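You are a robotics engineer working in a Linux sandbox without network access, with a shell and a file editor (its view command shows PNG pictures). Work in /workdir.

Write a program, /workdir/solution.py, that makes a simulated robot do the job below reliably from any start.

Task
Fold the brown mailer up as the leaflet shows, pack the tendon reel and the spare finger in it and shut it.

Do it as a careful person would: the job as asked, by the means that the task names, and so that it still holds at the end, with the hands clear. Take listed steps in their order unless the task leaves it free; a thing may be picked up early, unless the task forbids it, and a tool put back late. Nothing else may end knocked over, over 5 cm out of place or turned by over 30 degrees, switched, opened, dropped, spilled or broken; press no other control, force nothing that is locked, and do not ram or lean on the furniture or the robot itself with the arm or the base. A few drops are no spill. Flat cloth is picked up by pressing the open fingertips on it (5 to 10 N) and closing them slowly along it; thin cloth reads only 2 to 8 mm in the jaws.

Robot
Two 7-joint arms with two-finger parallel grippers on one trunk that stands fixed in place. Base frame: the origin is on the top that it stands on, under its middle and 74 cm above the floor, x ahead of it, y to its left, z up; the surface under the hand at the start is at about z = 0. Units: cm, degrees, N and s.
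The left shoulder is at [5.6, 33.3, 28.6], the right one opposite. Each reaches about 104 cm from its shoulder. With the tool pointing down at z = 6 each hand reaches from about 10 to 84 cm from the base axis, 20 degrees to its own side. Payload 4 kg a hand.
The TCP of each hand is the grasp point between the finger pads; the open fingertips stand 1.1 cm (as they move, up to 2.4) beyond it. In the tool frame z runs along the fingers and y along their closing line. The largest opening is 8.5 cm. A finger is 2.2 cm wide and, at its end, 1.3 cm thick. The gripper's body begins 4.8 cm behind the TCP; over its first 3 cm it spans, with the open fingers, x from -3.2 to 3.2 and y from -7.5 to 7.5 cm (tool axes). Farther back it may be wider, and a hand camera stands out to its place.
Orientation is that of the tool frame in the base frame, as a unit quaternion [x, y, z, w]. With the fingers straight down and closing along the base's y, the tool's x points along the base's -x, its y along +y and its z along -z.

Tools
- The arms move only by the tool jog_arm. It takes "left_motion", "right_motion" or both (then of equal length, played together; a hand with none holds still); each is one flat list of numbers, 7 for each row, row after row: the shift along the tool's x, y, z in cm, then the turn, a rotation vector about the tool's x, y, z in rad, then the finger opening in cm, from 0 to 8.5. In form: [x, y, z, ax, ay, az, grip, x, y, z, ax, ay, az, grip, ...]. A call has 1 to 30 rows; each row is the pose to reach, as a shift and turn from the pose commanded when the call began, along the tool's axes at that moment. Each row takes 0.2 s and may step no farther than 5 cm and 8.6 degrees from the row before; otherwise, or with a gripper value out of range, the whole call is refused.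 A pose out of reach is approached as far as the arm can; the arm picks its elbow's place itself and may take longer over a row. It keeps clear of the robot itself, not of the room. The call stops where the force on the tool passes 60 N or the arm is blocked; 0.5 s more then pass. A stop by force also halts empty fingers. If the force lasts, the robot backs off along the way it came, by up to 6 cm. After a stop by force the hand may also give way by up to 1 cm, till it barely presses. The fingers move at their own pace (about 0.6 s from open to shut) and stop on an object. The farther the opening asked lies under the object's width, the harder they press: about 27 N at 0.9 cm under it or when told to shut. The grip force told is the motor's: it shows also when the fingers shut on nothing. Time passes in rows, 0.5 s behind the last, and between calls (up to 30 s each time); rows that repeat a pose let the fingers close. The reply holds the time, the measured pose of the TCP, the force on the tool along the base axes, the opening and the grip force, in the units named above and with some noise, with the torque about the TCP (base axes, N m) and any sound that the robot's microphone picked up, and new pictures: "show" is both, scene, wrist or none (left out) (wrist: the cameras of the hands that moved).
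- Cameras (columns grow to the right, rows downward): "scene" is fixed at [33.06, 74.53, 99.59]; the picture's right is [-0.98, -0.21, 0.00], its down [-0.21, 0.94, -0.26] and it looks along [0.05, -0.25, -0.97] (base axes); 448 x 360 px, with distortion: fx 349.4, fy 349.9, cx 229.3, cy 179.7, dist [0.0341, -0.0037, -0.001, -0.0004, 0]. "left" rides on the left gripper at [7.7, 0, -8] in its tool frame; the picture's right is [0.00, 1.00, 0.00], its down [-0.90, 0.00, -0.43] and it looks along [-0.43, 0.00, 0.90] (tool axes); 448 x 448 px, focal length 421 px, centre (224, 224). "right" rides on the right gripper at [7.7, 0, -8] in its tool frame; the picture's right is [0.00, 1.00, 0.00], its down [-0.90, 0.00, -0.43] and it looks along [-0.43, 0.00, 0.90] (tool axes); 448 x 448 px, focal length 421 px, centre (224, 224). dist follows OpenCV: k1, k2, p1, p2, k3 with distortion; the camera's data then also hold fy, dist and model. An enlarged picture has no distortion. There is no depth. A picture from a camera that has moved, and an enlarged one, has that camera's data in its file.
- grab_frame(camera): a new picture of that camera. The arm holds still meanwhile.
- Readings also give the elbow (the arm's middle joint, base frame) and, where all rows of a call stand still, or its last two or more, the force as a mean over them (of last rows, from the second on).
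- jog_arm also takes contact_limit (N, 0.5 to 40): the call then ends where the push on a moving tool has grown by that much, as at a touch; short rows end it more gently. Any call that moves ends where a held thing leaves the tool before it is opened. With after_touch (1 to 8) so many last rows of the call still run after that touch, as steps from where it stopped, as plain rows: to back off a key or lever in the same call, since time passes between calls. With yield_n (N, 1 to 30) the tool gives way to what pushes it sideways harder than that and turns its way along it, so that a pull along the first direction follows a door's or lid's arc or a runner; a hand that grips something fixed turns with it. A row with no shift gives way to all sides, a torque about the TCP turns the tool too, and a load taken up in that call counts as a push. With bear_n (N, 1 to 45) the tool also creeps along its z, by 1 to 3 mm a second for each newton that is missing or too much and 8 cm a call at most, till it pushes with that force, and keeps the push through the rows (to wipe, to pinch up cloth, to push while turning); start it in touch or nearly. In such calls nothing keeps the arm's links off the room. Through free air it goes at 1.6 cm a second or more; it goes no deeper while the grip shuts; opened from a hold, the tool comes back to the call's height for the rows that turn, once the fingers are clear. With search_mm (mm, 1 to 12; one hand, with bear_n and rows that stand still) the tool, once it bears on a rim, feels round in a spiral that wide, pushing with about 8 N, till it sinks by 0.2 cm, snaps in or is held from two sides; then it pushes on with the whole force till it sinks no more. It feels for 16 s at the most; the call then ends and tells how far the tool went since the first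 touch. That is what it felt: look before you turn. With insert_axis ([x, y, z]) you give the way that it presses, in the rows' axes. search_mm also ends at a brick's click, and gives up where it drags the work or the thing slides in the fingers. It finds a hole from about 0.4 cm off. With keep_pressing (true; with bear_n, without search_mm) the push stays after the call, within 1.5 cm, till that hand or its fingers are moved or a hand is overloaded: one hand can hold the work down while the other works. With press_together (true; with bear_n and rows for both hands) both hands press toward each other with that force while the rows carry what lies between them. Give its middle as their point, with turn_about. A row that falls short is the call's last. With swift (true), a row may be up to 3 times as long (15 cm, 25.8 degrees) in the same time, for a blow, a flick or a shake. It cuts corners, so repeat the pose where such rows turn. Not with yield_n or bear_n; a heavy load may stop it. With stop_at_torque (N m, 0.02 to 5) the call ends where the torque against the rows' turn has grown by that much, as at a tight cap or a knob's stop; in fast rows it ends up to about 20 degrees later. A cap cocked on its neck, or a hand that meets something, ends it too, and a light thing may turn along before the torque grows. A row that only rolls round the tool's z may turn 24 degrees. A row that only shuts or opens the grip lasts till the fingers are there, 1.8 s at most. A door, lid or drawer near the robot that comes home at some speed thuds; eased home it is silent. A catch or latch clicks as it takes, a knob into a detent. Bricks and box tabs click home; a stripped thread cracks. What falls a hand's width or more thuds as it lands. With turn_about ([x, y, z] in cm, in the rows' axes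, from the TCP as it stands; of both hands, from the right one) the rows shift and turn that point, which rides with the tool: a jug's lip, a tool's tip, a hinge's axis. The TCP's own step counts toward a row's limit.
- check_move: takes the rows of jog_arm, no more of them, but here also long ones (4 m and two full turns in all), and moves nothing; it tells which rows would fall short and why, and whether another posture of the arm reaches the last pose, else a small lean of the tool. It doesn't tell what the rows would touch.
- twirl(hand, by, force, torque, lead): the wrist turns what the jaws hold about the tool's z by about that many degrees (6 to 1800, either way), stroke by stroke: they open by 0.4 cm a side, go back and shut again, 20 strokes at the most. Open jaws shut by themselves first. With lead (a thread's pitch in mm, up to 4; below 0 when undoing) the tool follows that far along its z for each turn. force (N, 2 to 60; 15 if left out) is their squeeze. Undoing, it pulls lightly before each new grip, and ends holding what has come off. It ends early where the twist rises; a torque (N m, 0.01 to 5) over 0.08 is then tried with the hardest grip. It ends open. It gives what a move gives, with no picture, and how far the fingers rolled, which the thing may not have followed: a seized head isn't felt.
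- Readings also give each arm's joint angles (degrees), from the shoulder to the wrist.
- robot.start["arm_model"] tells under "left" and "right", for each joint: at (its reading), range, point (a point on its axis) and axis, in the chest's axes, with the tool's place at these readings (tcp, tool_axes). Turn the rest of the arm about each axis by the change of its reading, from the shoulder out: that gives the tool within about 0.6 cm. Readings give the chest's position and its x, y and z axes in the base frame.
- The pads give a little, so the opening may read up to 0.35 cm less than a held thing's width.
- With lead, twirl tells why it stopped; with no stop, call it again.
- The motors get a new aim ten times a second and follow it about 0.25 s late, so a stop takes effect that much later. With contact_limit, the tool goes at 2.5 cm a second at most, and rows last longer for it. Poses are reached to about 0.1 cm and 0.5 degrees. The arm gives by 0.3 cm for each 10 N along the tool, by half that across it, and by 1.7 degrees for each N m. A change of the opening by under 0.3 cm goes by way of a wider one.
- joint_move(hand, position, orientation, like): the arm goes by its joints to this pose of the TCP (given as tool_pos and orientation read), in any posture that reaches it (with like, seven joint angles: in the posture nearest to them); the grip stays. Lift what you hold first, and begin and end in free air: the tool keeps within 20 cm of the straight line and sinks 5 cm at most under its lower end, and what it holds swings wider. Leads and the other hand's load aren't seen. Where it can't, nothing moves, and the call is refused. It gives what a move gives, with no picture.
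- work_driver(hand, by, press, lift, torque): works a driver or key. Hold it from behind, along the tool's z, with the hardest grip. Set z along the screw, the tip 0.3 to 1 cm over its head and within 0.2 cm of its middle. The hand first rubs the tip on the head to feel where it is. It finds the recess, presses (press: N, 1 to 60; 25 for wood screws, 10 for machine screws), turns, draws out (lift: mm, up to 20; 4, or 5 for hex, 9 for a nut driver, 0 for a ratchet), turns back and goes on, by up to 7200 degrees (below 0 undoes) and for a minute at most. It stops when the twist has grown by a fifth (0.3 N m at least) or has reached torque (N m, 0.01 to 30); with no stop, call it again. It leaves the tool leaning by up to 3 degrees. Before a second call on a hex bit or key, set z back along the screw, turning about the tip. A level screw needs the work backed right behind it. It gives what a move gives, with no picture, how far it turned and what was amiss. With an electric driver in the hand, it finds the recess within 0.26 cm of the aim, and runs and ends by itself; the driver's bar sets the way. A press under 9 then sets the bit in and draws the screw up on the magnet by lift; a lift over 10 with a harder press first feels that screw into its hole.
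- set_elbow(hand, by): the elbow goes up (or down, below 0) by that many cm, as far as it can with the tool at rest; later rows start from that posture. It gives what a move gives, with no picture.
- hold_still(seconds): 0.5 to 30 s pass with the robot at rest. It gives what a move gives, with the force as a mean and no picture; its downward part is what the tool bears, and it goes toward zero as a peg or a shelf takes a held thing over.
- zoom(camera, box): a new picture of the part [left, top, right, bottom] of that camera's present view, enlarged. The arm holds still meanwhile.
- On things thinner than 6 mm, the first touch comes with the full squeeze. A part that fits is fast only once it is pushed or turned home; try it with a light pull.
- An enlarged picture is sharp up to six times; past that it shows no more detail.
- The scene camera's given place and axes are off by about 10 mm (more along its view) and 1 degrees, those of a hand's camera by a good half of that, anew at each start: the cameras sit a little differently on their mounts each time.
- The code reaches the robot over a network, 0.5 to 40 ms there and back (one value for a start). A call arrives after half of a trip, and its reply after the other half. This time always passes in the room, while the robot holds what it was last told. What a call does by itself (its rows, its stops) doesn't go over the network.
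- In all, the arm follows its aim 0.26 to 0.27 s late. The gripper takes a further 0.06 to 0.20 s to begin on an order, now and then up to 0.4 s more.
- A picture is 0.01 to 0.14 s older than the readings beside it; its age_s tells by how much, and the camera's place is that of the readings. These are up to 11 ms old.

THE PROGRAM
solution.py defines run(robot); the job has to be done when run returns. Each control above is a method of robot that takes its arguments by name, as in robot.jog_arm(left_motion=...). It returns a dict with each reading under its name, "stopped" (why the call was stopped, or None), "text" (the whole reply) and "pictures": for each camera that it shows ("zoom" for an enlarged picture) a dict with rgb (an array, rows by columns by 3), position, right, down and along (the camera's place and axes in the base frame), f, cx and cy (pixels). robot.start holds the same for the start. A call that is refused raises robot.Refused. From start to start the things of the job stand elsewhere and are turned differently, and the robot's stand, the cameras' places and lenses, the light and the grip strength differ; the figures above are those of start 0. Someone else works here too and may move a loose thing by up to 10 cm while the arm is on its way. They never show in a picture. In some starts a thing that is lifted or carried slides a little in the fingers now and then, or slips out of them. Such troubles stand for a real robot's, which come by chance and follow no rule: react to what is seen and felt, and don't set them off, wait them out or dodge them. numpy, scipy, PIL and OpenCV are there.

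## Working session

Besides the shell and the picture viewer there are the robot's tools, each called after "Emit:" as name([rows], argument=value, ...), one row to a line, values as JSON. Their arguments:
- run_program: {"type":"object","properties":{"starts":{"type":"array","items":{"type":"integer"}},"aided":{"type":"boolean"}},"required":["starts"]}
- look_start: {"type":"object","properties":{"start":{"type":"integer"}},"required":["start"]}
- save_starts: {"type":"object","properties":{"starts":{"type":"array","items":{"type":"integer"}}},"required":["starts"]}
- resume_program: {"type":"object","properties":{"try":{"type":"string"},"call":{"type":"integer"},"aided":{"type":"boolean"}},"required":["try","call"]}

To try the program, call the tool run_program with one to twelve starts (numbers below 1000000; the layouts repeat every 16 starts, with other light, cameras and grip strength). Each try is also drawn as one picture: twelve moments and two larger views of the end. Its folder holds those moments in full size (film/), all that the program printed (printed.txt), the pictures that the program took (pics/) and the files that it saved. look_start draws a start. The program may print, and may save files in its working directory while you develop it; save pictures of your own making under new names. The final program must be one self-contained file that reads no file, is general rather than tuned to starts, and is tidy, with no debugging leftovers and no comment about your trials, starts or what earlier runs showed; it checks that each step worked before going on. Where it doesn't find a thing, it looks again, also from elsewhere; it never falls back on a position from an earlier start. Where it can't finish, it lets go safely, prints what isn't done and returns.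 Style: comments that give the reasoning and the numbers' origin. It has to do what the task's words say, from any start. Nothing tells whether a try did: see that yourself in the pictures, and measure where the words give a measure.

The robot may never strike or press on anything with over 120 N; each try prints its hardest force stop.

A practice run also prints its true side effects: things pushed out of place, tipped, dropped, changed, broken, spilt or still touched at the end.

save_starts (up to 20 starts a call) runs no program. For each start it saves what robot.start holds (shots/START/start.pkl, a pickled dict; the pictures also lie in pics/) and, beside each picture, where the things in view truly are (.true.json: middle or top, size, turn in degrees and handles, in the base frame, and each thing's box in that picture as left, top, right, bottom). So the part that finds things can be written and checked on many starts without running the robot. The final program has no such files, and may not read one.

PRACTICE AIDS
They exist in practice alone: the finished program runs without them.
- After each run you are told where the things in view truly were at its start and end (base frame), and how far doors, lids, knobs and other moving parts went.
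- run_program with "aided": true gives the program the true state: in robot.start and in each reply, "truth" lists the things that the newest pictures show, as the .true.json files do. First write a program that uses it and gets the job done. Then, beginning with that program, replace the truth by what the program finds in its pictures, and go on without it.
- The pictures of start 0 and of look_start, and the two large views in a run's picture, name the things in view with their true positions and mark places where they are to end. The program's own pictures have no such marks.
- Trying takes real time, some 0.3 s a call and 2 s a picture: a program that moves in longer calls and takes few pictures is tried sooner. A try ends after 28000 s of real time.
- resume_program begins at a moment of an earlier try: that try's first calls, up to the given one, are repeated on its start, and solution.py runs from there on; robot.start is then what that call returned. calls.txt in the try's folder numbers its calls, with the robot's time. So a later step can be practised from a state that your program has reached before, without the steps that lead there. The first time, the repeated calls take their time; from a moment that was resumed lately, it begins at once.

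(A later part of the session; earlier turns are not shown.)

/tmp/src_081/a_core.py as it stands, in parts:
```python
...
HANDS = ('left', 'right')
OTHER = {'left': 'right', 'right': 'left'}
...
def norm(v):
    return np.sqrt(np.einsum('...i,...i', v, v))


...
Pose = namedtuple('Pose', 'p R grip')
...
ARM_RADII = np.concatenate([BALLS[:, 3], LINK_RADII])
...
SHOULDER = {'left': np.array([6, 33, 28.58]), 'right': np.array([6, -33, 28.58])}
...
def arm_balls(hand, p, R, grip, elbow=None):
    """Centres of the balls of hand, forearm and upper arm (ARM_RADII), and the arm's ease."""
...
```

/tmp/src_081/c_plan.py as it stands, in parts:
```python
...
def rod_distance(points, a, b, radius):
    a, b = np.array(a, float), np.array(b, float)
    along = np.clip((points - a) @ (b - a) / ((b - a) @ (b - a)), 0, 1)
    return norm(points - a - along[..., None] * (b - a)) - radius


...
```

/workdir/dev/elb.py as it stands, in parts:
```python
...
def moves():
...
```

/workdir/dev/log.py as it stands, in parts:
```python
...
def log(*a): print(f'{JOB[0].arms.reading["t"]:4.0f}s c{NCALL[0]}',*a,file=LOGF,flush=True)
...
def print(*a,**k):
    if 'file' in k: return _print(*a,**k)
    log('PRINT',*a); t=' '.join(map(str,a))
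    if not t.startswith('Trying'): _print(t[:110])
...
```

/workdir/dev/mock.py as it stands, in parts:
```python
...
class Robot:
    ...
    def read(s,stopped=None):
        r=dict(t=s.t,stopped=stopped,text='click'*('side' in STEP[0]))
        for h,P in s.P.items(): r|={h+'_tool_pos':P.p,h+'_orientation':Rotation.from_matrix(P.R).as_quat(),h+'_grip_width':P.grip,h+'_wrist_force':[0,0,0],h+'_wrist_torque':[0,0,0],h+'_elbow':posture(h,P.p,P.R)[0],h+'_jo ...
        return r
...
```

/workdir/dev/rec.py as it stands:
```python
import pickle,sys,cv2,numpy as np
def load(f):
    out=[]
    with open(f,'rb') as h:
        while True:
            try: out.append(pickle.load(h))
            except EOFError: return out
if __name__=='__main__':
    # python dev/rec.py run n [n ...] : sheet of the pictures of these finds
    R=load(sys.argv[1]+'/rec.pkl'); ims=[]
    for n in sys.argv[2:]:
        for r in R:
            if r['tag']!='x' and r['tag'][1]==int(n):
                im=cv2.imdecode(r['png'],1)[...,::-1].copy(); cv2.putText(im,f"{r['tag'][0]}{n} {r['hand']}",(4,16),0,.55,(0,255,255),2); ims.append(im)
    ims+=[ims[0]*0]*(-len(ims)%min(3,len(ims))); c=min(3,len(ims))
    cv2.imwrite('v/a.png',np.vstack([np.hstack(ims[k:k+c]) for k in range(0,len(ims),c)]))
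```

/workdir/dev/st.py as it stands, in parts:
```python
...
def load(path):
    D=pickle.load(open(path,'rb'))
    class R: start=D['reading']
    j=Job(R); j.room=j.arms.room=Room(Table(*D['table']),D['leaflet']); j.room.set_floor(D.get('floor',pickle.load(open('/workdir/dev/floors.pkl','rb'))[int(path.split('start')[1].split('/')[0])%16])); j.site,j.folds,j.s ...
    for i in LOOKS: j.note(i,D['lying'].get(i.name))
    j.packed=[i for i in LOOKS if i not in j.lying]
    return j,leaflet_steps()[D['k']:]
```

View /workdir/v/a.png

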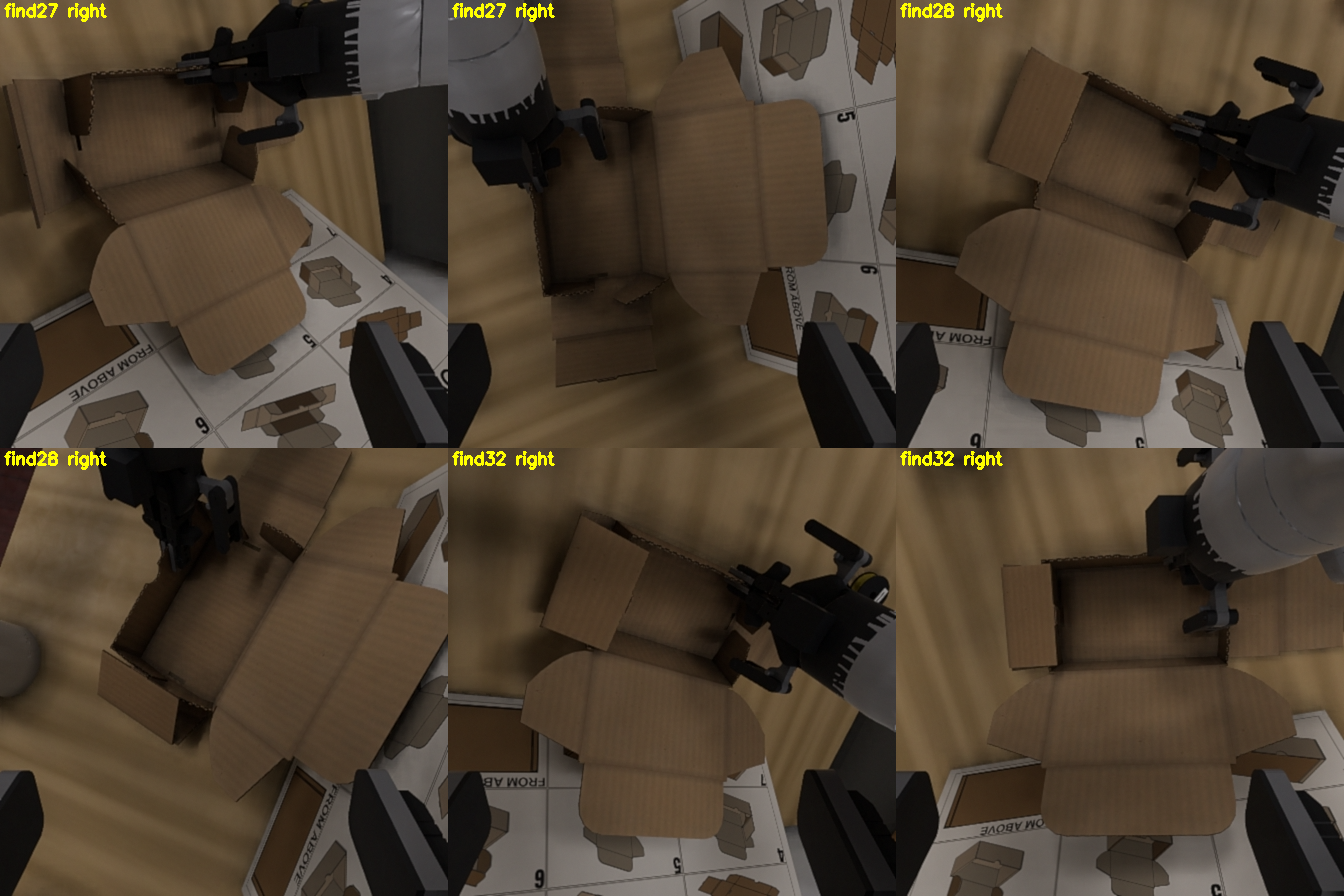

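```bash
cd /workdir && sed -n '399,404p' runs/081_start101/calls.txt | cut -c1-200; ls runs/081_start101 | head -30 | tr '\n' ' '; cat > /tmp/rolls.py <<'E'
import re,sys,glob
for d in sorted(glob.glob('runs/081_start*'))+sorted(glob.glob('runs/079_start*')):
    L=[l for l in open(d+'/log.txt') if 'no route' not in l]
    cur=None;bw=None;out=[];hold='';bend=None;click=0;pre=None
    for l in L:
        m=re.search(r'== (?:helper: |\d+ )(.*?)( \[|$)',l.strip())
        if 'hold ' in l and 'pinch' in l: hold=re.search(r'pinch \[\s*(\S+).*lean (\d+)',l).groups()
        if ' bend ' in l: bend=re.sub(r'\s+',' ',l.split('bend')[1].strip()); click=0; pre=bw; preS=S
        if 'click' in l: click=1
        m=re.search(r'find\d+.*bw=(-?\d+)',l)
        if m:
            bw=int(m.group(1)); S=re.findall(r'\b([lr]ow|[lr]wt|[lr]iw)=(-?\d+)',l); S=' '.join(v for k,v in S[-3:]) if S else ''
            if bend:
                t=re.search(r'axis \[(.*?)\] cam \[(.*?)\] tip \[(.*?)\]',bend); ax,cam,tip=[[float(x) for x in g.split()] for g in t.groups()]
                if abs(tip[0])>8 and tip[2]>3.5 and abs(tip[1])<2.5 and S and abs(tip[0])<25:
                    out.append(f"{'R' if tip[0]>0 else 'L'}{'s' if abs(tip[0])<12 else ''} bw{pre}>{bw} y{tip[1]:+.0f} ay{ax[1]:+.1f} {'OK' if click else 'no '+S}")
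                bend=None
        elif 'S' not in dir(): S=''
    print(d[5:],' | '.join(out))
E
python /tmp/rolls.py
```

```text
399 896.6 s jog_arm
400 908.4 s jog_arm
401 909.3 s jog_arm
402 914.7 s jog_arm
403 920.1 s jog_arm
404 925.4 s jog_arm
calls.txt film film.png log.txt moves.pkl pics printed.txt rec.pkl solution.py state0.pkl state1.pkl state2.pkl state3.pkl state4.pkl state5.pkl state6.pkl state7.pkl state8.pkl Traceback (most recent call last):
  File "/tmp/rolls.py", line 14, in <module>
    t=re.search(r'axis \[(.*?)\] cam \[(.*?)\] tip \[(.*?)\]',bend); ax,cam,tip=[[float(x) for x in g.split()] for g in t.groups()]
                                                                                                                        ^^^^^^^^
AttributeError: 'NoneType' object has no attribute 'groups'
```

```bash
cd /workdir && sed -i "s/if ' bend ' in l:/if re.search(r' bend (left|right) m',l):/" /tmp/rolls.py && python /tmp/rolls.py
```

```text
081_start100 R bw91>93 y+1 ay-0.0 no 14 19 12 | R bw87>86 y+0 ay-0.0 OK | L bw86>86 y+2 ay-0.2 no 51 88 22 | Ls bw86>86 y-1 ay-0.0 OK
081_start101 R bw70>70 y+0 ay-0.0 no 37 90 15 | Rs bw93>87 y+1 ay-0.0 no 48 91 15 | Rs bw92>85 y-1 ay-0.0 no 48 90 15 | Rs bw95>87 y+1 ay-0.0 no 49 89 14 | Rs bw87>85 y+1 ay-0.2 no 47 92 16 | Rs bw94>89 y+0 ay-0.0 no 49 88 14 | Rs bw86>86 y-1 ay-0.0 no 48 91 16 | Rs bw86>84 y+1 ay-0.2 no 53 86 28
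081_start102 R bw86>85 y+0 ay-0.0 OK | L bw84>85 y+1 ay-0.0 OK
081_start103 R bw86>86 y+1 ay-0.0 OK | L bw86>85 y-1 ay-0.0 OK
081_start104 R bw91>87 y-1 ay-0.0 OK | L bw86>86 y+1 ay-0.0 OK
081_start105 R bw91>91 y+0 ay-0.0 no 14 16 11 | R bw84>84 y+1 ay-0.0 OK | L bw84>84 y+1 ay-0.0 no 90 90 90 | Ls bw84>84 y+0 ay-0.0 OK
081_start107 R bw92>92 y+0 ay-0.0 no 12 23 10 | R bw84>85 y+1 ay-0.0 OK | L bw84>84 y+1 ay-0.0 OK
081_start108 R bw90>91 y+1 ay-0.2 OK | L bw92>91 y+1 ay-0.0 OK
081_start109 
081_start110 R bw93>94 y+0 ay-0.0 no 25 24 11 | R bw94>91 y+1 ay-0.0 OK | L bw92>97 y-0 ay-0.0 OK
081_start97 R bw86>87 y-1 ay-0.0 OK | L bw88>87 y+1 ay-0.0 no 90 90 90 | Ls bw87>86 y+0 ay-0.3 no 90 90 90 | Ls bw86>86 y+0 ay-0.0 no 90 90 90 | Ls bw86>86 y+0 ay-0.3 no 90 90 90 | Ls bw86>87 y-1 ay-0.0 OK
081_start99 R bw90>89 y+1 ay-0.2 OK | L bw90>91 y+1 ay-0.0 OK
079_start60 
079_start61 
079_start62 R bw93>88 y+1 ay-0.0 OK | L bw86>85 y-1 ay-0.0 OK
079_start63 R bw88>85 y+1 ay-0.0 OK | L bw86>86 y+2 ay-0.2 OK
079_start64 R bw91>93 y+1 ay-0.0 no 17 17 12 | R bw85>84 y+0 ay-0.0 OK | L bw84>85 y-0 ay-0.0 OK
079_start65 R bw93>86 y-1 ay-0.0 OK | L bw87>87 y-0 ay-0.0 OK
079_start66 R bw85>84 y+1 ay-0.0 no 90 90 90 | Rs bw84>86 y+0 ay-0.0 OK | L bw86>84 y-0 ay-0.0 OK
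079_start69 
079_start70 R bw88>87 y+1 ay-0.2 OK | L bw88>87 y+1 ay-0.0 OK
079_start72 R bw92>92 y-0 ay-0.2 OK | L bw83>89 y+1 ay-0.0 no 90 90 90 | Ls bw90>90 y+0 ay-0.3 no 47 89 15 | Ls bw90>92 y-1 ay+0.2 no 48 91 16 | Ls bw92>91 y-0 ay+0.2 OK
079_start73 R bw87>86 y+0 ay-0.0 OK | L bw85>87 y-2 ay+0.2 OK
079_start74 R bw89>88 y+1 ay-0.2 OK | L bw90>90 y+0 ay+0.2 OK
```

```bash
cd /workdir && F='s/prior \[0. 0. 0.\] err \[0. 0. 0.\] //; s/\[0. 0. 0.\]//; s/; the commanded.*//'; for s in 108 102 100; do echo "--- $s"; grep -v -E "no route|glance|NOT DONE|item" runs/081_start$s/log.txt | sed "$F" | awk '/== 16 /{f=1} f' | cut -c1-130; done
```

```text
--- 108
1355s c562 == 16 shut the lid [2545s] [31.8 39.4 52.3]
1370s c571   hold right rim [-9.2 -1.   6.1] lean 22 g 5.72
1370s c571   bend left m 2.6 axis [0.2 0.7 0.7] cam [ 1.  -0.1 -0.1] tip [-1.3  8.5 14.2]
1388s c575    stop: stopped in row 6 (right hand): the held thing left the tool
1405s c584   find44 0.91/0.09 b=0 fw=92 bw=91 lid=85 lbe=90 rbe=90 lfe=90 rfe=90 row=90 rwt=90 riw=90 low=90 lwt=90 liw=90 lwing=9
1405s c584 PRINT The mailer is folded, packed and shut.
1405s c584 end [2640s, cpu 217, 453 MB] 
--- 102
1117s c472 == 16 shut the lid [2247s] [ 38.3  59.9 175. ]
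1117s c472   slide 22.0 [ 38.28  59.87 174.96] [ 32.28  50.87 454.96]
1140s c476   hold left pinch [ 5.5 -5.1  3.4] lean 0 g 0.26
1156s c485   find43 0.96/0.04 bw=85 
1176s c495   hold right rim [-9.2  0.5  6.1] lean 22 g 5.81
1176s c495   bend left m 2.3 axis [0.3 0.7 0.7] cam [ 0.9 -0.2 -0.2] tip [ 1.   8.7 14.4]
1188s c498    stop: stopped in row 2 (left hand): the held thing left the tool
1197s c501    stop: stopped in row 6 (right hand): the held thing left the tool
1215s c510   find45 0.96/0.06 b=0 fw=86 bw=90 lid=47 lbe=90 rbe=90 lfe=90 rfe=90 row=90 rwt=90 riw=90 low=90 lwt=90 liw=90 lwing=9
1215s c510 PRINT Trying again to shut the lid: it did not stay.
1240s c519   hold right rim [-9.2  0.5  6.1] lean 22 g 5.77
1240s c519   bend left m 2.2 axis [-0.   0.2  1. ] cam [1. 0. 0.] tip [ 2.5 -2.9 12.8]
1246s c521    stop: stopped in row 17 (left hand): the held thing left the tool
1256s c524    stop: stopped in row 6 (right hand): the held thing left the tool
1272s c534   find47 0.96/0.06 b=0 fw=85 bw=92 lid=87 lbe=90 rbe=90 lfe=90 rfe=90 row=90 rwt=90 riw=90 low=90 lwt=90 liw=90 lwing=9
1272s c534 PRINT The mailer is folded, packed and shut.
1272s c534 end [2519s, cpu 235, 443 MB] 
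--- 100
1302s c530 == 16 shut the lid [2694s] [ 39.6  30.4 482.2]
1302s c530   slide 4.0 [ 39.61  30.36 482.22] [ 36.61  30.36 832.22]
1324s c534   hold left pinch [ 5.5 -5.1  3.4] lean 0 g 0.23
1336s c542   find46 0.96/0.04 bw=87 
1350s c549   hold left rim [9.2 0.5 6.1] lean 22 g 5.68
1350s c549   bend right m 2.2 axis [-0.2  0.7  0.7] cam [1.  0.1 0.1] tip [-1.2  8.5 14.2]
1370s c554    stop: stopped in row 2 (left hand): the held thing left the tool
1387s c563   find48 0.93/0.06 b=0 fw=91 bw=90 lid=47 lbe=90 rbe=90 lfe=90 rfe=90 row=90 rwt=90 riw=90 low=90 lwt=90 liw=90 lwing=9
1387s c563 PRINT Trying again to shut the lid: it did not stay.
1414s c572   hold left rim [9.2 0.5 6.1] lean 22 g 5.64
1414s c572   bend right m 2.3 axis [-0.2  0.2  1. ] cam [-1.  -0.  -0.2] tip [-1.3 -2.8 12.7]
1421s c574    stop: stopped in row 19 (right hand): the held thing left the tool
1431s c577    stop: stopped in row 6 (left hand): the held thing left the tool
1448s c586   find50 0.94/0.06 b=0 fw=92 bw=89 lid=51 lbe=90 rbe=90 lfe=90 rfe=90 row=90 rwt=90 riw=90 low=90 lwt=90 liw=90 lwing=9
1448s c586 PRINT Trying again to shut the lid: it did not stay.
1472s c595   hold right rim [-9.2  0.5  6.1] lean 22 g 5.75
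1472s c595   bend left m 1.8 axis [-0.   0.1  1. ] cam [1. 0. 0.] tip [ 2.5 -3.4 12.3]
1486s c599    stop: stopped in row 5 (right hand): the held thing left the tool
1502s c608   find52 0.92/0.07 b=0 fw=92 bw=90 lid=90 lbe=90 rbe=90 lfe=90 rfe=90 row=90 rwt=90 riw=90 low=90 lwt=90 liw=90 lwing=9
1502s c608 PRINT The mailer is folded, packed and shut.
1502s c608 end [3106s, cpu 274, 444 MB] 
```

```bash
cd /workdir && F='s/prior \[0. 0. 0.\] err \[0. 0. 0.\] //; s/\[0. 0. 0.\]//; s/; the commanded.*//; s/b=0 //; s/lid=-4. //; s/ *[0-9]*s c/c/; s/\[[0-9]*s\].*//; s/  */ /g'; for s in 100 105 107 110 104; do echo "--- $s"; grep -v -E "no route|glance|NOT DONE|item|hold |slide|PRINT|left the tool|reach" runs/081_start$s/log.txt | sed "$F" | awk '/== 7 /{f=1} /== 9 /{f=0} f' | sed 's/lbe=.*rfe=[0-9]* //; s/ cam \[[^]]*\]//' | cut -c1-100 | head -15; done
```

```text
--- 100
c239 == 7 raise the right side 
c240 bend left m 2.1 axis [ 0.3 -0. 1. ] tip [17.4 2.4 -0.8]
c250 find19 0.99/0.05 fw=90 bw=85 row=42 rwt=18 riw=12 
c250 == 8 roll in and lock the right side 
c250 == helper: set the back wall square
c251 bend left m 2.4 axis [-0. -0. 1.] tip [8.8 3.3 6.1]
c267 find20 0.90/0.05 fw=88 bw=91 row=50 rwt=22 riw=15 
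c269 bend left m 1.2 axis [-0. -0. 1.] tip [18.4 1.2 7.7]
c280 find21 0.99/0.06 fw=88 bw=93 row=14 rwt=19 riw=12 
c280 == helper: raise the right side
c281 bend left m 2.1 axis [ 0.3 -0. 1. ] tip [17.4 2.4 -0.8]
c294 find22 0.74/0.06 0.73/0.06 0.73/0.05 0.73/0.06 0.74/0.05 0.73/0.05 fw=94 bw=87 row=45 rwt=14 ri
c296 bend left m 1.2 axis [-0. -0. 1.] tip [19.3 0. 7.4]
c302 heard ['heard: click']
c307 find23 0.98/0.05 fw=88 bw=86 row=90 rwt=90 riw=90 
--- 105
c249 == 7 raise the right side 
c249 == helper: set the back wall square
c250 bend left m 3.0 axis [-0. -0. 1.] tip [8.8 4.8 6.3]
c264 find19 0.94/0.06 fw=89 bw=91 
c266 bend left m 2.1 axis [ 0.3 -0. 1. ] tip [17.4 2.4 -0.8]
c277 find20 0.96/0.05 fw=89 bw=90 row=0 rwt=0 riw=0 
c278 bend left m 2.1 axis [ 0.3 -0. 1. ] tip [17.4 2.4 -0.8]
c295 find21 0.96/0.05 fw=90 bw=86 row=40 rwt=18 riw=11 
c295 == 8 roll in and lock the right side 
c295 == helper: set the back wall square
c296 bend left m 3.0 axis [-0. -0. 1.] tip [8.8 3.3 6.1]
c304 find22 0.91/0.06 fw=89 bw=91 row=34 rwt=18 riw=12 
c314 bend left m 1.1 axis [-0. -0. 1.] tip [19.7 0. 6.9]
c317 stop: stopped in row 6 (left hand): the force on the tool passed its limit at 63 N (the reading
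c317 TROUBLE stopped in row 6 (left hand): the force on the tool passed its limit at 63 N (the readi
--- 107
c293 == 7 raise the right side 
c294 bend left m 1.6 axis [ 0.3 -0. 1. ] tip [17.4 2.4 -0.8]
c305 find23 0.99/0.05 fw=90 bw=85 row=40 rwt=20 riw=14 
c305 == 8 roll in and lock the right side 
c305 == helper: set the back wall square
c306 bend left m 2.3 axis [-0. -0. 1.] tip [8.8 3.3 6.1]
c315 find24 0.91/0.05 fw=89 bw=92 row=46 rwt=21 riw=14 
c324 bend left m 0.9 axis [-0. -0. 1.] tip [18.4 0. 7.7]
c327 stop: stopped in row 6 (left hand): the force on the tool passed its limit at 63 N (the reading
c327 TROUBLE stopped in row 6 (left hand): the force on the tool passed its limit at 63 N (the readi
c337 find26 0.92/0.05 fw=91 bw=92 row=12 rwt=23 riw=10 
c337 == helper: raise the right side
c344 bend left m 1.6 axis [ 0.3 -0. 1. ] tip [17.4 2.4 -0.8]
c353 find28 0.80/0.06 fw=88 bw=84 row=48 rwt=8 riw=5 
c362 bend left m 0.9 axis [-0. -0. 1.] tip [20.1 1.2 7. ]
--- 110
c242 == 7 raise the right side 
c242 == helper: set the back wall square
c244 bend right m 3.0 axis [-0. -0. 1.] tip [8.6 4.7 6.3]
c252 find21 0.80/0.06 fw=89 bw=89 
c253 bend right m 2.1 axis [ 0.3 -0. 1. ] tip [17.4 -2.4 -0.8]
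c263 find22 0.93/0.06 fw=90 bw=86 lid=-38 row=48 rwt=12 riw=7 
c263 == 8 roll in and lock the right side 
c263 == helper: set the back wall square
c265 bend right m 2.7 axis [ 0.4 -0. 0.9] tip [9. 3.3 6.1]
c276 find23 0.96/0.05 fw=89 bw=93 row=38 rwt=10 riw=6 
c278 bend right m 1.2 axis [-0. -0. 1.] tip [18.4 0. 7.7]
c289 find24 0.94/0.06 fw=90 bw=94 row=25 rwt=24 riw=11 
c290 bend right m 1.2 axis [-0. -0. 1.] tip [20.5 1.2 5.9]
c294 heard ['heard: click']
c300 find25 0.97/0.05 fw=91 bw=91 row=90 rwt=90 riw=90 
--- 104
c239 == 7 raise the right side 
c239 == helper: set the back wall square
c240 bend right m 2.0 axis [ 0.4 -0. 0.9] tip [8.8 3.9 6.2]
c249 find19 0.99/0.05 fw=88 bw=93 
c257 bend right m 1.2 axis [ 0.3 -0.2 0.9] tip [17.5 -1.2 -0.6]
c268 find21 0.99/0.05 fw=89 bw=87 row=43 rwt=16 riw=12 
c268 == 8 roll in and lock the right side 
c281 find23 0.94/0.04 bw=90 
c281 TROUBLE the card has been moved
c285 find24 0.91/0.05 fw=69 bw=91 row=36 rwt=20 riw=15 
c295 find26 0.98/0.04 bw=91 
c299 bend right m 1.1 axis [-0. -0. 1.] tip [19.1 -1.2 7.3]
c302 heard ['heard: click']
c308 find27 1.00/0.04 fw=89 bw=87 row=90 rwt=90 riw=90 
c312 find28 0.97/0.04 fw=88 bw=87 row=90 rwt=90 riw=90 
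```

```bash
cd /workdir && F='s/prior \[0. 0. 0.\] err \[0. 0. 0.\] //; s/\[0. 0. 0.\]//; s/; the commanded.*//; s/b=0 //; s/ *[0-9]*s c/c/; s/\[[0-9]*s\].*//; s/  */ /g; s/[lr][bf]e=[0-9]* //g; s/[lr][oi]w=90 //g; s/[lr]wt=90 //g'; grep -c "too early" runs/079*/log.txt | tr '\n' ' '; for s in 104 107 103; do echo "--- $s"; grep -v -E "no route|glance|NOT DONE|item|slide|PRINT|left the tool|reach" runs/081_start$s/log.txt | sed "$F" | awk '/== 13 /{f=1} /== 15 /{f=0} f' | cut -c1-110 | head -22; done
```

```text
runs/079_start60/log.txt:0 runs/079_start61/log.txt:0 runs/079_start62/log.txt:0 runs/079_start63/log.txt:0 runs/079_start64/log.txt:0 runs/079_start65/log.txt:0 runs/079_start66/log.txt:2 runs/079_start69/log.txt:0 runs/079_start70/log.txt:2 runs/079_start72/log.txt:0 runs/079_start73/log.txt:0 runs/079_start74/log.txt:2 --- 104
c468 == 13 bend the left lid wing 
c477 hold right lid [-2.5 12.5 12.4] lean 48 g 0.23
c477 bend left m 1.5 axis [-0.4 -0.1 0.9] cam [-0.5 -0.8 -0.3] tip [-13.5 10.9 7.6]
c489 find42 0.92/0.04 fw=89 bw=88 lid=-46 lwing=97 
c489 == 14 bend the right lid wing 
c498 hold right lid [-2.5 12.5 12.4] lean 48 g 0.24
c498 bend left m 1.8 axis [ 0.6 -0.4 0.7] cam [0. 0.9 0.4] tip [13. 11.6 8. ]
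c499 TROUBLE a finger met the card too early
c510 find44 0.87/0.05 fw=91 bw=90 lid=-47 lwing=97 
c518 hold right lid [-2.5 12.5 12.4] lean 48 g 0.23
c518 bend left m 1.8 axis [ 0.6 -0.4 0.7] cam [-0. -0.9 -0.4] tip [13. 11.6 8. ]
c519 TROUBLE a finger met the card too early
c530 find46 0.88/0.05 fw=92 bw=88 lid=-46 lwing=96 
c537 hold right lid [-2.5 12.5 12.4] lean 48 g 0.24
c537 bend left m 1.4 axis [ 0.4 -0.4 0.8] cam [ 0.5 -0.7 -0.6] tip [13.7 11.4 7.9]
c538 TROUBLE a finger met the card too early
c549 find48 0.87/0.05 fw=92 bw=87 lid=-45 lwing=98 
c558 hold right lid [-2.5 12.5 12.4] lean 48 g 0.22
c558 bend left m 1.8 axis [ 0.7 -0.3 0.6] cam [0.3 0.9 0.1] tip [12.7 11.4 7.9]
c570 find50 0.94/0.04 fw=92 bw=86 lid=-44 lwing=98 rwing=97 
--- 107
c467 == 13 bend the left lid wing 
c473 hold left pinch [ 2.5 -5.1 3.4] lean 0 g 0.23
c481 find39 0.94/0.04 bw=84 
c489 hold right lid [-2.5 12.5 12.4] lean 48 g 0.20
c489 bend left m 1.3 axis [-0.4 -0.1 0.9] cam [-0. -1. -0.1] tip [-13.5 11.2 7.6]
c490 TROUBLE a finger met the card too early
c500 find41 0.97/0.04 fw=92 bw=84 lid=-42 
c508 hold right lid [-2.5 12.5 12.4] lean 48 g 0.24
c508 bend left m 1.3 axis [-0.4 -0.1 0.9] cam [0. 1. 0.1] tip [-13.5 11.2 7.6]
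c509 TROUBLE a finger met the card too early
c518 find43 0.94/0.04 fw=92 bw=85 lid=-43 
c526 hold right lid [-2.5 12.5 12.4] lean 48 g 0.23
c526 bend left m 1.3 axis [-0.4 -0.4 0.8] cam [0. 0.9 0.4] tip [-13.5 11.5 8. ]
c527 TROUBLE a finger met the card too early
c537 find45 0.95/0.04 fw=92 bw=85 lid=-43 
c543 hold right lid [-2.5 12.5 12.4] lean 48 g 0.23
c543 bend left m 1.2 axis [-0.4 0.2 0.9] cam [-0.8 -0.6 -0.3] tip [-13.2 10.8 7.3]
c555 find47 0.94/0.04 fw=92 bw=84 lid=-42 lwing=97 
c555 == 14 bend the right lid wing 
c563 hold right lid [-2.5 12.5 12.4] lean 48 g 0.24
c563 bend left m 1.4 axis [ 0.4 -0.4 0.8] cam [ 0.5 -0.7 -0.6] tip [13.7 11.4 7.9]
c574 find49 0.96/0.04 fw=92 bw=84 lid=-43 lwing=94 rwing=97 
--- 103
c369 == 13 bend the left lid wing 
c375 hold left pinch [ 5.5 -5.1 3.4] lean 0 g 0.25
c383 find30 0.95/0.04 bw=86 
c392 hold right lid [-2.5 12.5 12.4] lean 48 g 0.23
c392 bend left m 1.3 axis [-0.4 -0.1 0.9] cam [-0. -1. -0.1] tip [-13.5 11.2 7.6]
c393 TROUBLE a finger met the card too early
c403 find32 0.97/0.04 fw=92 bw=86 lid=-44 
c411 hold right lid [-2.5 12.5 12.4] lean 48 g 0.26
c411 bend left m 1.4 axis [-0.4 -0.4 0.8] cam [0. 0.9 0.4] tip [-13.5 11.5 8. ]
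c412 TROUBLE a finger met the card too early
c422 find34 0.93/0.04 fw=92 bw=86 lid=-45 
c430 hold right lid [-2.5 12.5 12.4] lean 48 g 0.24
c430 bend left m 1.3 axis [-0.4 -0.1 0.9] cam [0. 1. 0.1] tip [-13.5 11.2 7.6]
c441 find36 0.93/0.04 fw=90 bw=88 lid=-46 lwing=97 
c441 == 14 bend the right lid wing 
c448 hold right lid [-2.5 12.5 12.4] lean 48 g 0.27
c448 bend left m 1.6 axis [ 0.4 -0.1 0.9] cam [ 0.5 -0.8 -0.3] tip [13.5 10.9 7.6]
c459 find38 0.88/0.04 fw=89 bw=87 lid=-46 lwing=98 rwing=97 
```

```bash
cd /workdir && sed -n '1,100p' src/b_strokes.py
```

```text
# ---------------------------------------------------------------------------- holds
# The blank weighs a quarter of a newton, so the second hand has to hold it for every bend.
# Two fingertips set apart keep it from pivoting.

Hold = namedtuple('Hold', 'kind side pose hover')


def backed_off(pose, by):
    return pose._replace(p=pose.p - pose.R[:, 2] * by)


def swivelled(pose, pivot, turn):
    return Pose(pivot + turn @ (pose.p - pivot), turn @ pose.R, pose.grip)


def press(kind, side, spot, yaw, lean, grip):
    """Both fingertips on a spot of the card; the tool leans about the line through them."""
    R = upright(yaw)
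    R = leaned(R, R[:, 0], lean)
    tip = np.array(spot, float) + Z * PAD_X * abs(np.sin(np.radians(lean)))
    pose = Pose(tip - R[:, 2] * tip_z(grip), R, grip)
    return Hold(kind, side, pose, pose._replace(p=pose.p + Z * 2.5 - R[:, 2] * 2.5))


ERECT = {'back wall': 85, 'front wall': 88, 'lid': -43}     # how the box stands once its sides are locked


def on_lid_end(folds, x, camera, depth, grip=0):
    """The jaws round the tuck flap, in line with it, so deep from its free edge."""
    R = leaned(upright(camera), Y, 90 - folds['back wall'] - folds['lid'] - folds.get('tuck flap', 0))
    return Pose(on_panel('tuck flap', (x, 21.15 + TUCK - depth), folds) - R[:, 2] * tip_z(0), R, grip)


def _holds():
    holds = []
    leans = (-38, -20, 0, 20, 35)
    # One tip on the base, behind the reach of the overbent front wall, yet far enough from the
    # back crease that lifting the wall (3 N) cannot prise the base up.
    for x, angle, turn, lean in itertools.product((-6.5, 0, 6.5), range(0, 181, 30), (-90, 90), leans):
        spot = np.array([x, 2.0, CARD]) + rot(Z, angle) @ X * 3.5
        if abs(spot[0]) <= 6.6:
            holds.append(press('base', None, spot, angle + turn, lean, 6.3))
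    for side, s in SIGN.items():
        for yaw, lean in itertools.product(range(0, 360, 30), leans):
            grip = 5 + 1.8 * np.cos(np.radians(yaw)) ** 2        # the flap is wider than it is long
            holds.append(press('flap', side, (17.7 * s, 0, CARD), yaw, lean, grip))
        for yaw, lean in itertools.product((0, 180), (0, 15, 30, 45)):
            R = leaned(upright(yaw), s * X, lean)
            for x in (2.5, 4, 5.5):                               # beside the thumb notch
                pose = Pose(np.array([x * s, -HALF_Y, 3.0]) - R[:, 2] * tip_z(0), R, 0)
                holds.append(Hold('pinch', side, pose, backed_off(Pose(pose.p - Y * 1.0, R, 5.6), 7)))
        # On top of a finished side: the tips lie across its outer edge and leave the wing room to pass.
        # Leaned further, they would squeeze the box out sideways.
        for yaw, lean, y in itertools.product((0, 180), (15, 22), (0.5, -1)):
            R = leaned(upright(yaw), s * X, lean)
            slope = R[:, 0] * np.sign(R[0, 0]) * s
            tip = np.array([(HALF_X + CARD / 2) * s, y, HEIGHT + CARD]) + slope * (PAD_X - 0.7)
            pose = Pose(tip - R[:, 2] * tip_z(5.5), R, 5.5)
            holds.append(Hold('rim', side, pose, pose._replace(p=pose.p + Z * 1.5 + s * X * 2.5)))
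    for x, camera in itertools.product((-2.5, 0, 2.5), (0, 180)):  # deep enough to hold the lid itself
        holds.append(Hold('lid', None, on_lid_end(ERECT, x, camera, 6.6), on_lid_end(ERECT, x, camera, -0.4, OPEN)))
    return holds


HOLDS = _holds()


# ---------------------------------------------------------------------------- strokes
# A crease gives elastically up to 13 degrees, yields at 1 N cm for each cm of its length, and
# when let go keeps 0.56 of the largest bend.  So a flap that is to stand near 90 degrees is
# bent to about 145.  A stroke is a list of (pose of the tool, fold angles meanwhile).

KEEPS = 0.5
TIP_CORNERS = np.array([(i * x, j * y, z) for i in (1, -1) for j in (1, -1)
                        for x, y, z in ((PAD_X, PAD_Y, 2.4), (0.8, 1.4, 1.85))])


def low_corner(R, out, grip=0):
    """From the TCP to the lowest point of the fingertips' side that faces against `out`."""
    across = int(np.argmax(abs(out @ R[:, :2])))
    half = np.array([PAD_X, grip / 2 + PAD_Y])
    corner = -half * np.sign(R[2, :2].round(3))
    corner[across] = -half[across] * np.sign(out @ R[:, across])
    return R @ np.append(corner, tip_z(grip))


def pushing(name, flat, folds, R):
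    """The shut fingers just touching the outer face of a panel at a point of it."""
    normal = -placement(name, folds)[0][:, 2]
    corners = TIP_CORNERS @ R.T
    height = corners @ normal
    weights = np.exp((height.min() - height) / 0.35)             # hands over smoothly between corners
    offset = weights @ corners / weights.sum()
    return Pose(on_panel(name, flat, folds, 0) - offset + normal * (offset @ normal - height.min()), R, 0)


# A flat flap is started by friction on its free edge.  Long flaps bow under that push; `top` is
# the shape that the first lift ends in, `rest` what the creases keep of it, and `ride` how far
# above the fingertip the edge then lies.
```

```bash
cd /workdir && cat > /tmp/early.py <<'E'
import sys,glob,re,pickle,numpy as np
sys.path.insert(0,'dev'); from rec import load
from scipy.spatial.transform import Rotation as Ro
np.set_printoptions(precision=2,suppress=True)
for d in sorted(glob.glob('runs/081_start*'))+sorted(glob.glob('runs/079_start*')):
    L=open(d+'/log.txt').read().split('\n')
    cs=[(int(re.search(r' c(\d+)',l).group(1)),L[i-1]) for i,l in enumerate(L) if 'TROUBLE a finger met the card too early' in l]
    if not cs: continue
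    M={m[0]:m for m in load(d+'/moves.pkl')}
    for c,prev in cs:
        n,ctl,k,aim,b4,r,st=M[c]; h=[h for h in('left','right') if h+'_motion' in k][0]
        rows=np.reshape(k[h+'_motion'],(-1,7)); p0,R0,_=aim[h]; goal=p0+R0@rows[-1,:3]; way=(goal-p0)/np.linalg.norm(goal-p0)
        now=np.array(r[h+'_tool_pos']); print(d[9:],c,h,'len %.2f'%np.linalg.norm(goal-p0),'left %.2f'%((goal-now)@way),'off',(now-goal-way*((now-goal)@way)),re.sub(r'\s+',' ',prev)[-75:-22],st[:22])
E
python /tmp/early.py
```

```text
start100 439 left len 3.09 left 0.61 off [ 0.01  0.02 -0.02] 38 bend left m 1.8 axis [ 0.6 -0.4 0.7] cam [0. 0.9 0 stopped in row 1 (left
start100 463 left len 3.10 left 0.44 off [ 0.04  0.06 -0.1 ] bend left m 1.8 axis [ 0.6 -0.4 0.7] cam [-0. -0.9 -0 stopped in row 1 (left
start100 482 left len 3.27 left 0.38 off [ 0.02  0.06 -0.1 ] nd left m 1.4 axis [ 0.4 -0.4 0.8] cam [ 0.5 -0.7 -0. stopped in row 1 (left
start103 393 left len 3.22 left 1.04 off [-0.    0.02  0.07] end left m 1.3 axis [-0.4 -0.1 0.9] cam [-0. -1. -0.1 stopped in row 1 (left
start103 412 left len 3.02 left 0.75 off [ 0.02 -0.01 -0.06]  bend left m 1.4 axis [-0.4 -0.4 0.8] cam [0. 0.9 0.4 stopped in row 1 (left
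start104 499 left len 3.12 left 0.44 off [-0.06 -0.06  0.  ] 98 bend left m 1.8 axis [ 0.6 -0.4 0.7] cam [0. 0.9 0 stopped in row 1 (left
start104 519 left len 3.18 left 0.30 off [ 0.02  0.04 -0.03] bend left m 1.8 axis [ 0.6 -0.4 0.7] cam [-0. -0.9 -0 stopped in row 1 (left
start104 538 left len 3.23 left 0.32 off [ 0.05  0.06 -0.01] nd left m 1.4 axis [ 0.4 -0.4 0.8] cam [ 0.5 -0.7 -0. stopped in row 1 (left
start107 490 left len 3.05 left 0.99 off [ 0.02 -0.03 -0.08] end left m 1.3 axis [-0.4 -0.1 0.9] cam [-0. -1. -0.1 stopped in row 1 (left
start107 509 left len 3.05 left 1.15 off [-0.04  0.01  0.07] 8 bend left m 1.3 axis [-0.4 -0.1 0.9] cam [0. 1. 0.1 stopped in row 1 (left
start107 527 left len 3.20 left 1.03 off [0.02 0.01 0.02]  bend left m 1.3 axis [-0.4 -0.4 0.8] cam [0. 0.9 0.4 stopped in row 1 (left
start110 490 right len 3.37 left 0.88 off [ 0.09  0.02 -0.12] d right m 1.6 axis [ 0.4 -0.1 0.9] cam [ 0.5 -0.8 -0. stopped in row 1 (righ
start66 420 left len 3.52 left 0.62 off [-0.1  -0.18  0.23] 9 bend left m 1.3 axis [-0.4 -0.1 0.9] cam [0. 1. 0.1 stopped in row 1 (left
start70 421 left len 3.17 left 0.05 off [-0.03  0.09 -0.12] bend left m 1.8 axis [ 0.6 -0.4 0.7] cam [-0. -0.9 -0 stopped in row 1 (left
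start74 353 left len 3.06 left 0.73 off [0.06 0.14 0.02] end left m 1.0 axis [ 0.4 -0.4 0.8] cam [-0. -0.9 -0. stopped in row 1 (left
```

```bash
cd /workdir && F='s/prior \[0. 0. 0.\] err \[0. 0. 0.\] //; s/\[0. 0. 0.\]//; s/; the commanded.*//; s/b=0 //; s/ *[0-9]*s c/c/; s/\[[0-9]*s\].*//; s/  */ /g; s/[lr][bf]e=[0-9]* //g; s/[lr][oi]w=90 //g; s/[lr]wt=90 //g'; for s in 104 110 108; do echo "--- $s"; grep -v -E "no route|glance|NOT DONE|PRINT|reach" runs/081_start$s/log.txt | sed "$F" | awk '/== 11 /{f=1} /== 13 /{f=0} f' | cut -c1-100 | head -34; done
```

```text
--- 104
c360 == 11 pack the tendon reel 
c365 item spare finger [ 42.58 65.44 173.08] 0.82 
c367 item tendon reel [47.42 50.84 0. ] 0.97 
c367 slide 33.0 [ 26.59 48.04 -72.08] [ 29.59 42.04 137.92]
c373 hold left pinch [-4.1 -5.1 3.4] lean 15 g 0.26
c383 find35 0.94/0.04 bw=86 
c385 item tendon reel [47.35 51.17 0. ] 0.97 
c387 item tendon reel [47.25 50.67 0. ] 0.97 
c389 item tendon reel [47.33 51.1 0. ] 0.97 
c391 item tendon reel [47.23 50.7 0. ] 0.98 
c393 item tendon reel [47.33 51.1 0. ] 0.97 
c393 TROUBLE the tendon reel keeps being moved
c400 find36 0.95/0.04 bw=87 
c402 item tendon reel [47.23 50.77 0. ] 0.97 
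c404 item tendon reel [47.27 50.73 0. ] 0.97 
c407 item tendon reel [47.27 51.05 0. ] 0.97 
c409 item tendon reel [47.17 50.65 0. ] 0.99 
c411 item tendon reel [47.32 51.12 0. ] 0.97 
c413 item tendon reel [47.22 50.72 0. ] 0.98 
c413 TROUBLE the tendon reel keeps being moved
c420 find37 0.89/0.04 bw=87 
c422 item tendon reel [47.28 50.92 0. ] 0.95 
c424 item tendon reel [47.13 50.62 0. ] 0.98 
c432 touch True z 2.83 of 2.62 [ 0. -0.3 0. ] [ 0.4 -0.2 0.5]
c437 item tendon reel [27.76 41.32 0. ] 0.98 
c437 == 12 pack the spare finger 
c440 item spare finger [ 42.94 65.05 176.59] 1.00 
c443 TROUBLE the jaws missed the spare finger
c450 find39 0.90/0.05 bw=88 
c452 item spare finger [ 39.24 60.35 178.3 ] 0.93 
c455 item spare finger [ 39.2 59.81 178.5 ] 1.00 
c463 touch True z 4.54 of 3.33 [-0.3 0.4 0.3] [ 1.1 -1.2 1.1]
c468 item spare finger [ 30.85 43.23 137.52] 0.95 
--- 110
c339 == 11 pack the tendon reel 
c341 slide 14.0 [ 27.6 -13.94 348.7 ] [ 21.6 -7.94 398.7 ]
c346 hold left pinch [ 5.5 -5.1 3.4] lean 0 g 0.28
c354 find31 0.96/0.04 bw=91 
c357 item tendon reel [ 27.53 -43.95 0. ] 0.97 
c368 touch True z 3.16 of 2.62 [-0.6 -0.3 0.1] [ 0.7 -1.4 -0.4]
c373 item tendon reel [21.1 -5.95 0. ] 0.96 
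c373 == 12 pack the spare finger 
c375 set aside spare finger
c382 item spare finger [ 24.49 -55.7 -72.17] 1.00 
c382 now at [ 24.49 -55.7 -72.17] 38.9
c382 TROUBLE no place where the hands can do it
c389 find33 0.96/0.04 bw=91 
c391 item spare finger [ 24.33 -55.96 -71.5 ] 0.95 
c393 set aside spare finger
c400 item spare finger [ 28.19 -53.03 -31.1 ] 0.92 
c400 now at [ 28.19 -53.03 -31.1 ] 37.1
c402 item spare finger [ 27.55 -53.18 -31.89] 0.95 
c405 TROUBLE the jaws missed the spare finger
c412 find34 0.95/0.04 bw=91 
c414 item spare finger [ 23.58 -44.34 -26.37] 1.00 
c416 item spare finger [ 23.53 -44.24 -26.15] 1.00 
c426 touch True z 4.56 of 3.33 [ 0.4 -0.7 -1.4] [-0.1 -0.1 1.8]
c431 item spare finger [23.29 -9.89 39.41] 1.00 
--- 108
c411 == 11 pack the tendon reel 
c419 item tendon reel [ 30.16 -21.18 0. ] 1.00 
c428 touch True z 2.81 of 2.62 [-0.6 0.5 -0.7] [-0.4 0.6 -0.2]
c433 item tendon reel [24.26 39.36 0. ] 0.94 
c433 == 12 pack the spare finger 
c438 item spare finger [ 26.99 -12.14 43.24] 1.00 
c443 heard ['heard: thud']
c443 stop: stopped in row 22 (left hand): the held thing left the tool
c443 TROUBLE the left hand was stopped on its way: stopped in row 22 (left hand): the held thing lef
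c447 item spare finger [17.17 53.31 42.88] 0.30 
c449 item spare finger [ 35.3 27.72 -148.07] 0.15 
c454 find31 0.96/0.05 bw=91 
c456 item spare finger [30.94 19.64 50.22] 0.94 
c458 item spare finger [30.94 19.82 49.06] 0.92 
c458 slide 9.0 [ 26.13 39.47 122.04] [ 29.13 45.47 142.04]
c465 hold left pinch [ 2.7 -5.1 3.3] lean 30 g 0.25
c473 find33 0.94/0.05 bw=90 
c478 item spare finger [31. 19.58 49.47] 1.00 
c488 touch True z 4.5 of 3.33 [-0.6 0.6 -0.7] [-0.2 0.5 1.1]
c493 item spare finger [ 30.27 46.86 -38.32] 0.97 
```

```bash
cd /workdir && cat > /tmp/meet.py <<'E'
import sys,glob,re,pickle
for f in sorted(glob.glob('src/[a-g]_*.py')): exec(compile(open(f).read(),f,'exec'))
sys.path.insert(0,'dev'); from rec import load
np.set_printoptions(precision=0,suppress=True)
names=['tipL','fingL','linkL','palmL','tipR','fingR','linkR','palmR','palm','body','cam','hous','hous','w18','w24','w31']+[f'fore{i}' for i in range(5)]+[f'up{i}' for i in range(5)]
for d in sorted(glob.glob('runs/081_start*'))+sorted(glob.glob('runs/079_start*')):
    cs=[(int(re.search(r' c(\d+)',l).group(1)),l) for l in open(d+'/log.txt') if 'meet the other' in l]
    if not cs: continue
    M={m[0]:m for m in load(d+'/moves.pkl')}
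    for c,l in cs[:9]:
        n,ctl,k,aim,b4,r,st=M[c]; h=[h for h in HANDS if h+'_motion' in k][0]
        P={x:Pose(np.array(r[x+'_tool_pos']),Rotation.from_quat(r[x+'_orientation']).as_matrix(),aim[x][2]) for x in HANDS}
        B={x:arm_balls(x,*P[x],np.array(r[x+'_elbow']))[0] for x in HANDS}
        rows=np.reshape(k[h+'_motion'],(-1,7)); goal=aim[h][0]+aim[h][1]@rows[-1,:3]
        G=norm(B[h][:,None]-B[OTHER[h]])-ARM_RADII[:,None]-ARM_RADII; i,j=np.unravel_index(G.argmin(),G.shape)
        col=rod_distance(B[h],SHOULDER[OTHER[h]]-40*Z,SHOULDER[OTHER[h]],4.7)-ARM_RADII
        U=arm_balls(h,*P[h])[0]
        print(d[9:],c,h,P[h].p,'short %.1f'%norm(goal-P[h].p),'other',P[OTHER[h]].p,f'gap {G.min():.1f}',names[i],names[j],f'col {col.min():.1f}',names[col.argmin()],'drift',norm(U[16]-B[h][16]).round())
E
python /tmp/meet.py
```

```text
start101 391 right [24. 27.  6.] short 6.9 other [41.  5. 35.] gap 2.3 w31 up1 col 6.6 hous drift 11.0
start101 440 right [26. 28.  8.] short 4.5 other [41.  5. 34.] gap -0.9 fore4 up2 col 7.3 hous drift 17.0
start101 590 right [26. 20. 14.] short 9.1 other [34. 31.  5.] gap -2.4 w31 up2 col 6.7 hous drift 23.0
start109 154 left [ 21. -34.  18.] short 7.2 other [-41. -60.  34.] gap 4.6 w18 up0 col 1.8 body drift 2.0
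start109 156 left [ 21. -34.  18.] short 7.3 other [-41. -60.  34.] gap 4.7 w18 up0 col 1.8 body drift 1.0
start109 165 left [ 20. -37.  14.] short 2.9 other [-41. -60.  27.] gap 2.2 w24 up0 col 1.5 w18 drift 6.0
start109 167 left [ 20. -37.  14.] short 2.9 other [-41. -60.  27.] gap 2.3 w24 up0 col 1.5 w18 drift 6.0
start109 169 left [ 20. -37.  15.] short 6.9 other [-41. -60.  27.] gap 2.3 w24 up0 col 1.6 w18 drift 6.0
start109 179 left [ 20. -39.  11.] short 5.6 other [-41. -60.  27.] gap 1.9 w31 up0 col 1.6 w24 drift 4.0
start109 181 left [ 20. -38.  13.] short 4.1 other [-41. -60.  27.] gap 2.4 w24 up0 col 1.4 w18 drift 4.0
start109 202 left [ 20. -38.  12.] short 0.6 other [-41. -60.  27.] gap 2.4 w24 up0 col 1.5 w18 drift 0.0
start109 203 left [ 20. -38.  11.] short 5.9 other [-41. -60.  27.] gap 2.1 w31 up0 col 1.7 w24 drift 0.0
start60 169 left [30. -2. 29.] short 9.2 other [-3. 12. 27.] gap 2.3 w31 up4 col 19.9 cam drift 11.0
start61 312 left [12. 17. 37.] short 3.2 other [19. 16.  7.] gap 0.7 cam fore1 col 42.8 cam drift 4.0
start62 332 right [16. 10. 16.] short 1.1 other [25. -2.  5.] gap -0.0 w31 up4 col 14.2 linkR drift 11.0
start62 335 right [16. 10. 17.] short 6.2 other [25. -2.  5.] gap 0.2 w31 fore2 col 14.2 fingR drift 11.0
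start73 371 right [32. 31. 11.] short 1.4 other [38. 42.  5.] gap -0.2 w31 up2 col 12.3 w24 drift 0.0
start73 373 right [32. 31. 11.] short 7.0 other [38. 42.  5.] gap -0.2 w31 up2 col 12.3 w24 drift 0.0
```

```bash
cd /workdir && python dev/rec.py runs/081_start109 2 5 10 && F='s/prior \[0. 0. 0.\] err \[0. 0. 0.\] //; s/\[0. 0. 0.\]//; s/; the commanded.*//; s/b=0 //; s/ *[0-9]*s c/c/; s/\[[0-9]*s\].*//; s/  */ /g; s/[lr][bf]e=[0-9]* //g; s/r[oi]w=90 //g; s/rwt=90 //g'; grep -v -E "no route|glance|NOT DONE|item|slide|PRINT|left the tool|reach" runs/081_start97/log.txt | sed "$F" | awk '/== 10 /{f=1} /== 15 /{f=0} f' | grep -v hold | cut -c1-100 | head -34
```

```text
c353 == 10 roll in and lock the left side 
c354 bend right m 1.2 axis [-0. -0. 1.] cam [ 0. -1. 0.] tip [-18.4 1.2 7.7]
c365 find26 0.95/0.05 fw=90 bw=87 lid=-42 low=90 lwt=90 liw=90 
c369 bend left m 3.0 axis [-0. -0.3 1. ] cam [1. 0. 0.] tip [-8.4 0.5 6.5]
c378 find28 0.92/0.04 fw=90 bw=86 lid=-41 low=90 lwt=90 liw=90 
c380 bend right m 2.7 axis [-0. -0. 1.] cam [1. 0. 0.] tip [-8.4 0. 6.3]
c389 find30 0.95/0.04 fw=91 bw=86 lid=-41 low=90 lwt=90 liw=90 
c393 bend left m 3.0 axis [-0. -0.3 1. ] cam [-1. 0. 0.] tip [-8.4 0.5 6.5]
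c402 find32 0.95/0.04 fw=92 bw=86 lid=-42 low=90 lwt=90 liw=90 
c402 == 11 pack the tendon reel 
c412 touch True z 3.09 of 2.62 [ 0.4 0.5 -0.7] [0. 0.9 0.3]
c417 == 12 pack the spare finger 
c428 touch True z 5.04 of 3.13 [-0.4 0. 0.4] [ 0.6 1.1 -1. ]
c433 == 13 bend the left lid wing 
c447 find36 0.94/0.04 bw=86 
c454 bend left m 1.5 axis [-0.4 -0.1 0.9] cam [0.5 0.8 0.3] tip [-13.5 10.9 7.6]
c465 find38 0.90/0.05 fw=92 bw=85 lid=-43 low=47 lwt=86 liw=45 lwing=96 
c465 == helper: roll in and lock the left side
c479 find40 0.95/0.04 bw=86 
c486 bend left m 1.2 axis [-0.5 -0. 0.8] cam [ 0. -1. 0.] tip [-8.8 -1.2 4.8]
c488 heard ['heard: click']
c494 find42 0.96/0.06 fw=92 bw=87 lid=-44 low=90 lwt=90 liw=90 lwing=95 
c494 == 14 bend the right lid wing 
c511 find44 0.97/0.04 bw=86 
c517 bend left m 1.8 axis [ 0.6 -0.4 0.7] cam [-0. -0.9 -0.4] tip [13. 11.6 8. ]
c528 find46 0.94/0.04 fw=92 bw=86 lid=-44 low=90 lwt=90 liw=90 lwing=95 rwing=94 
```

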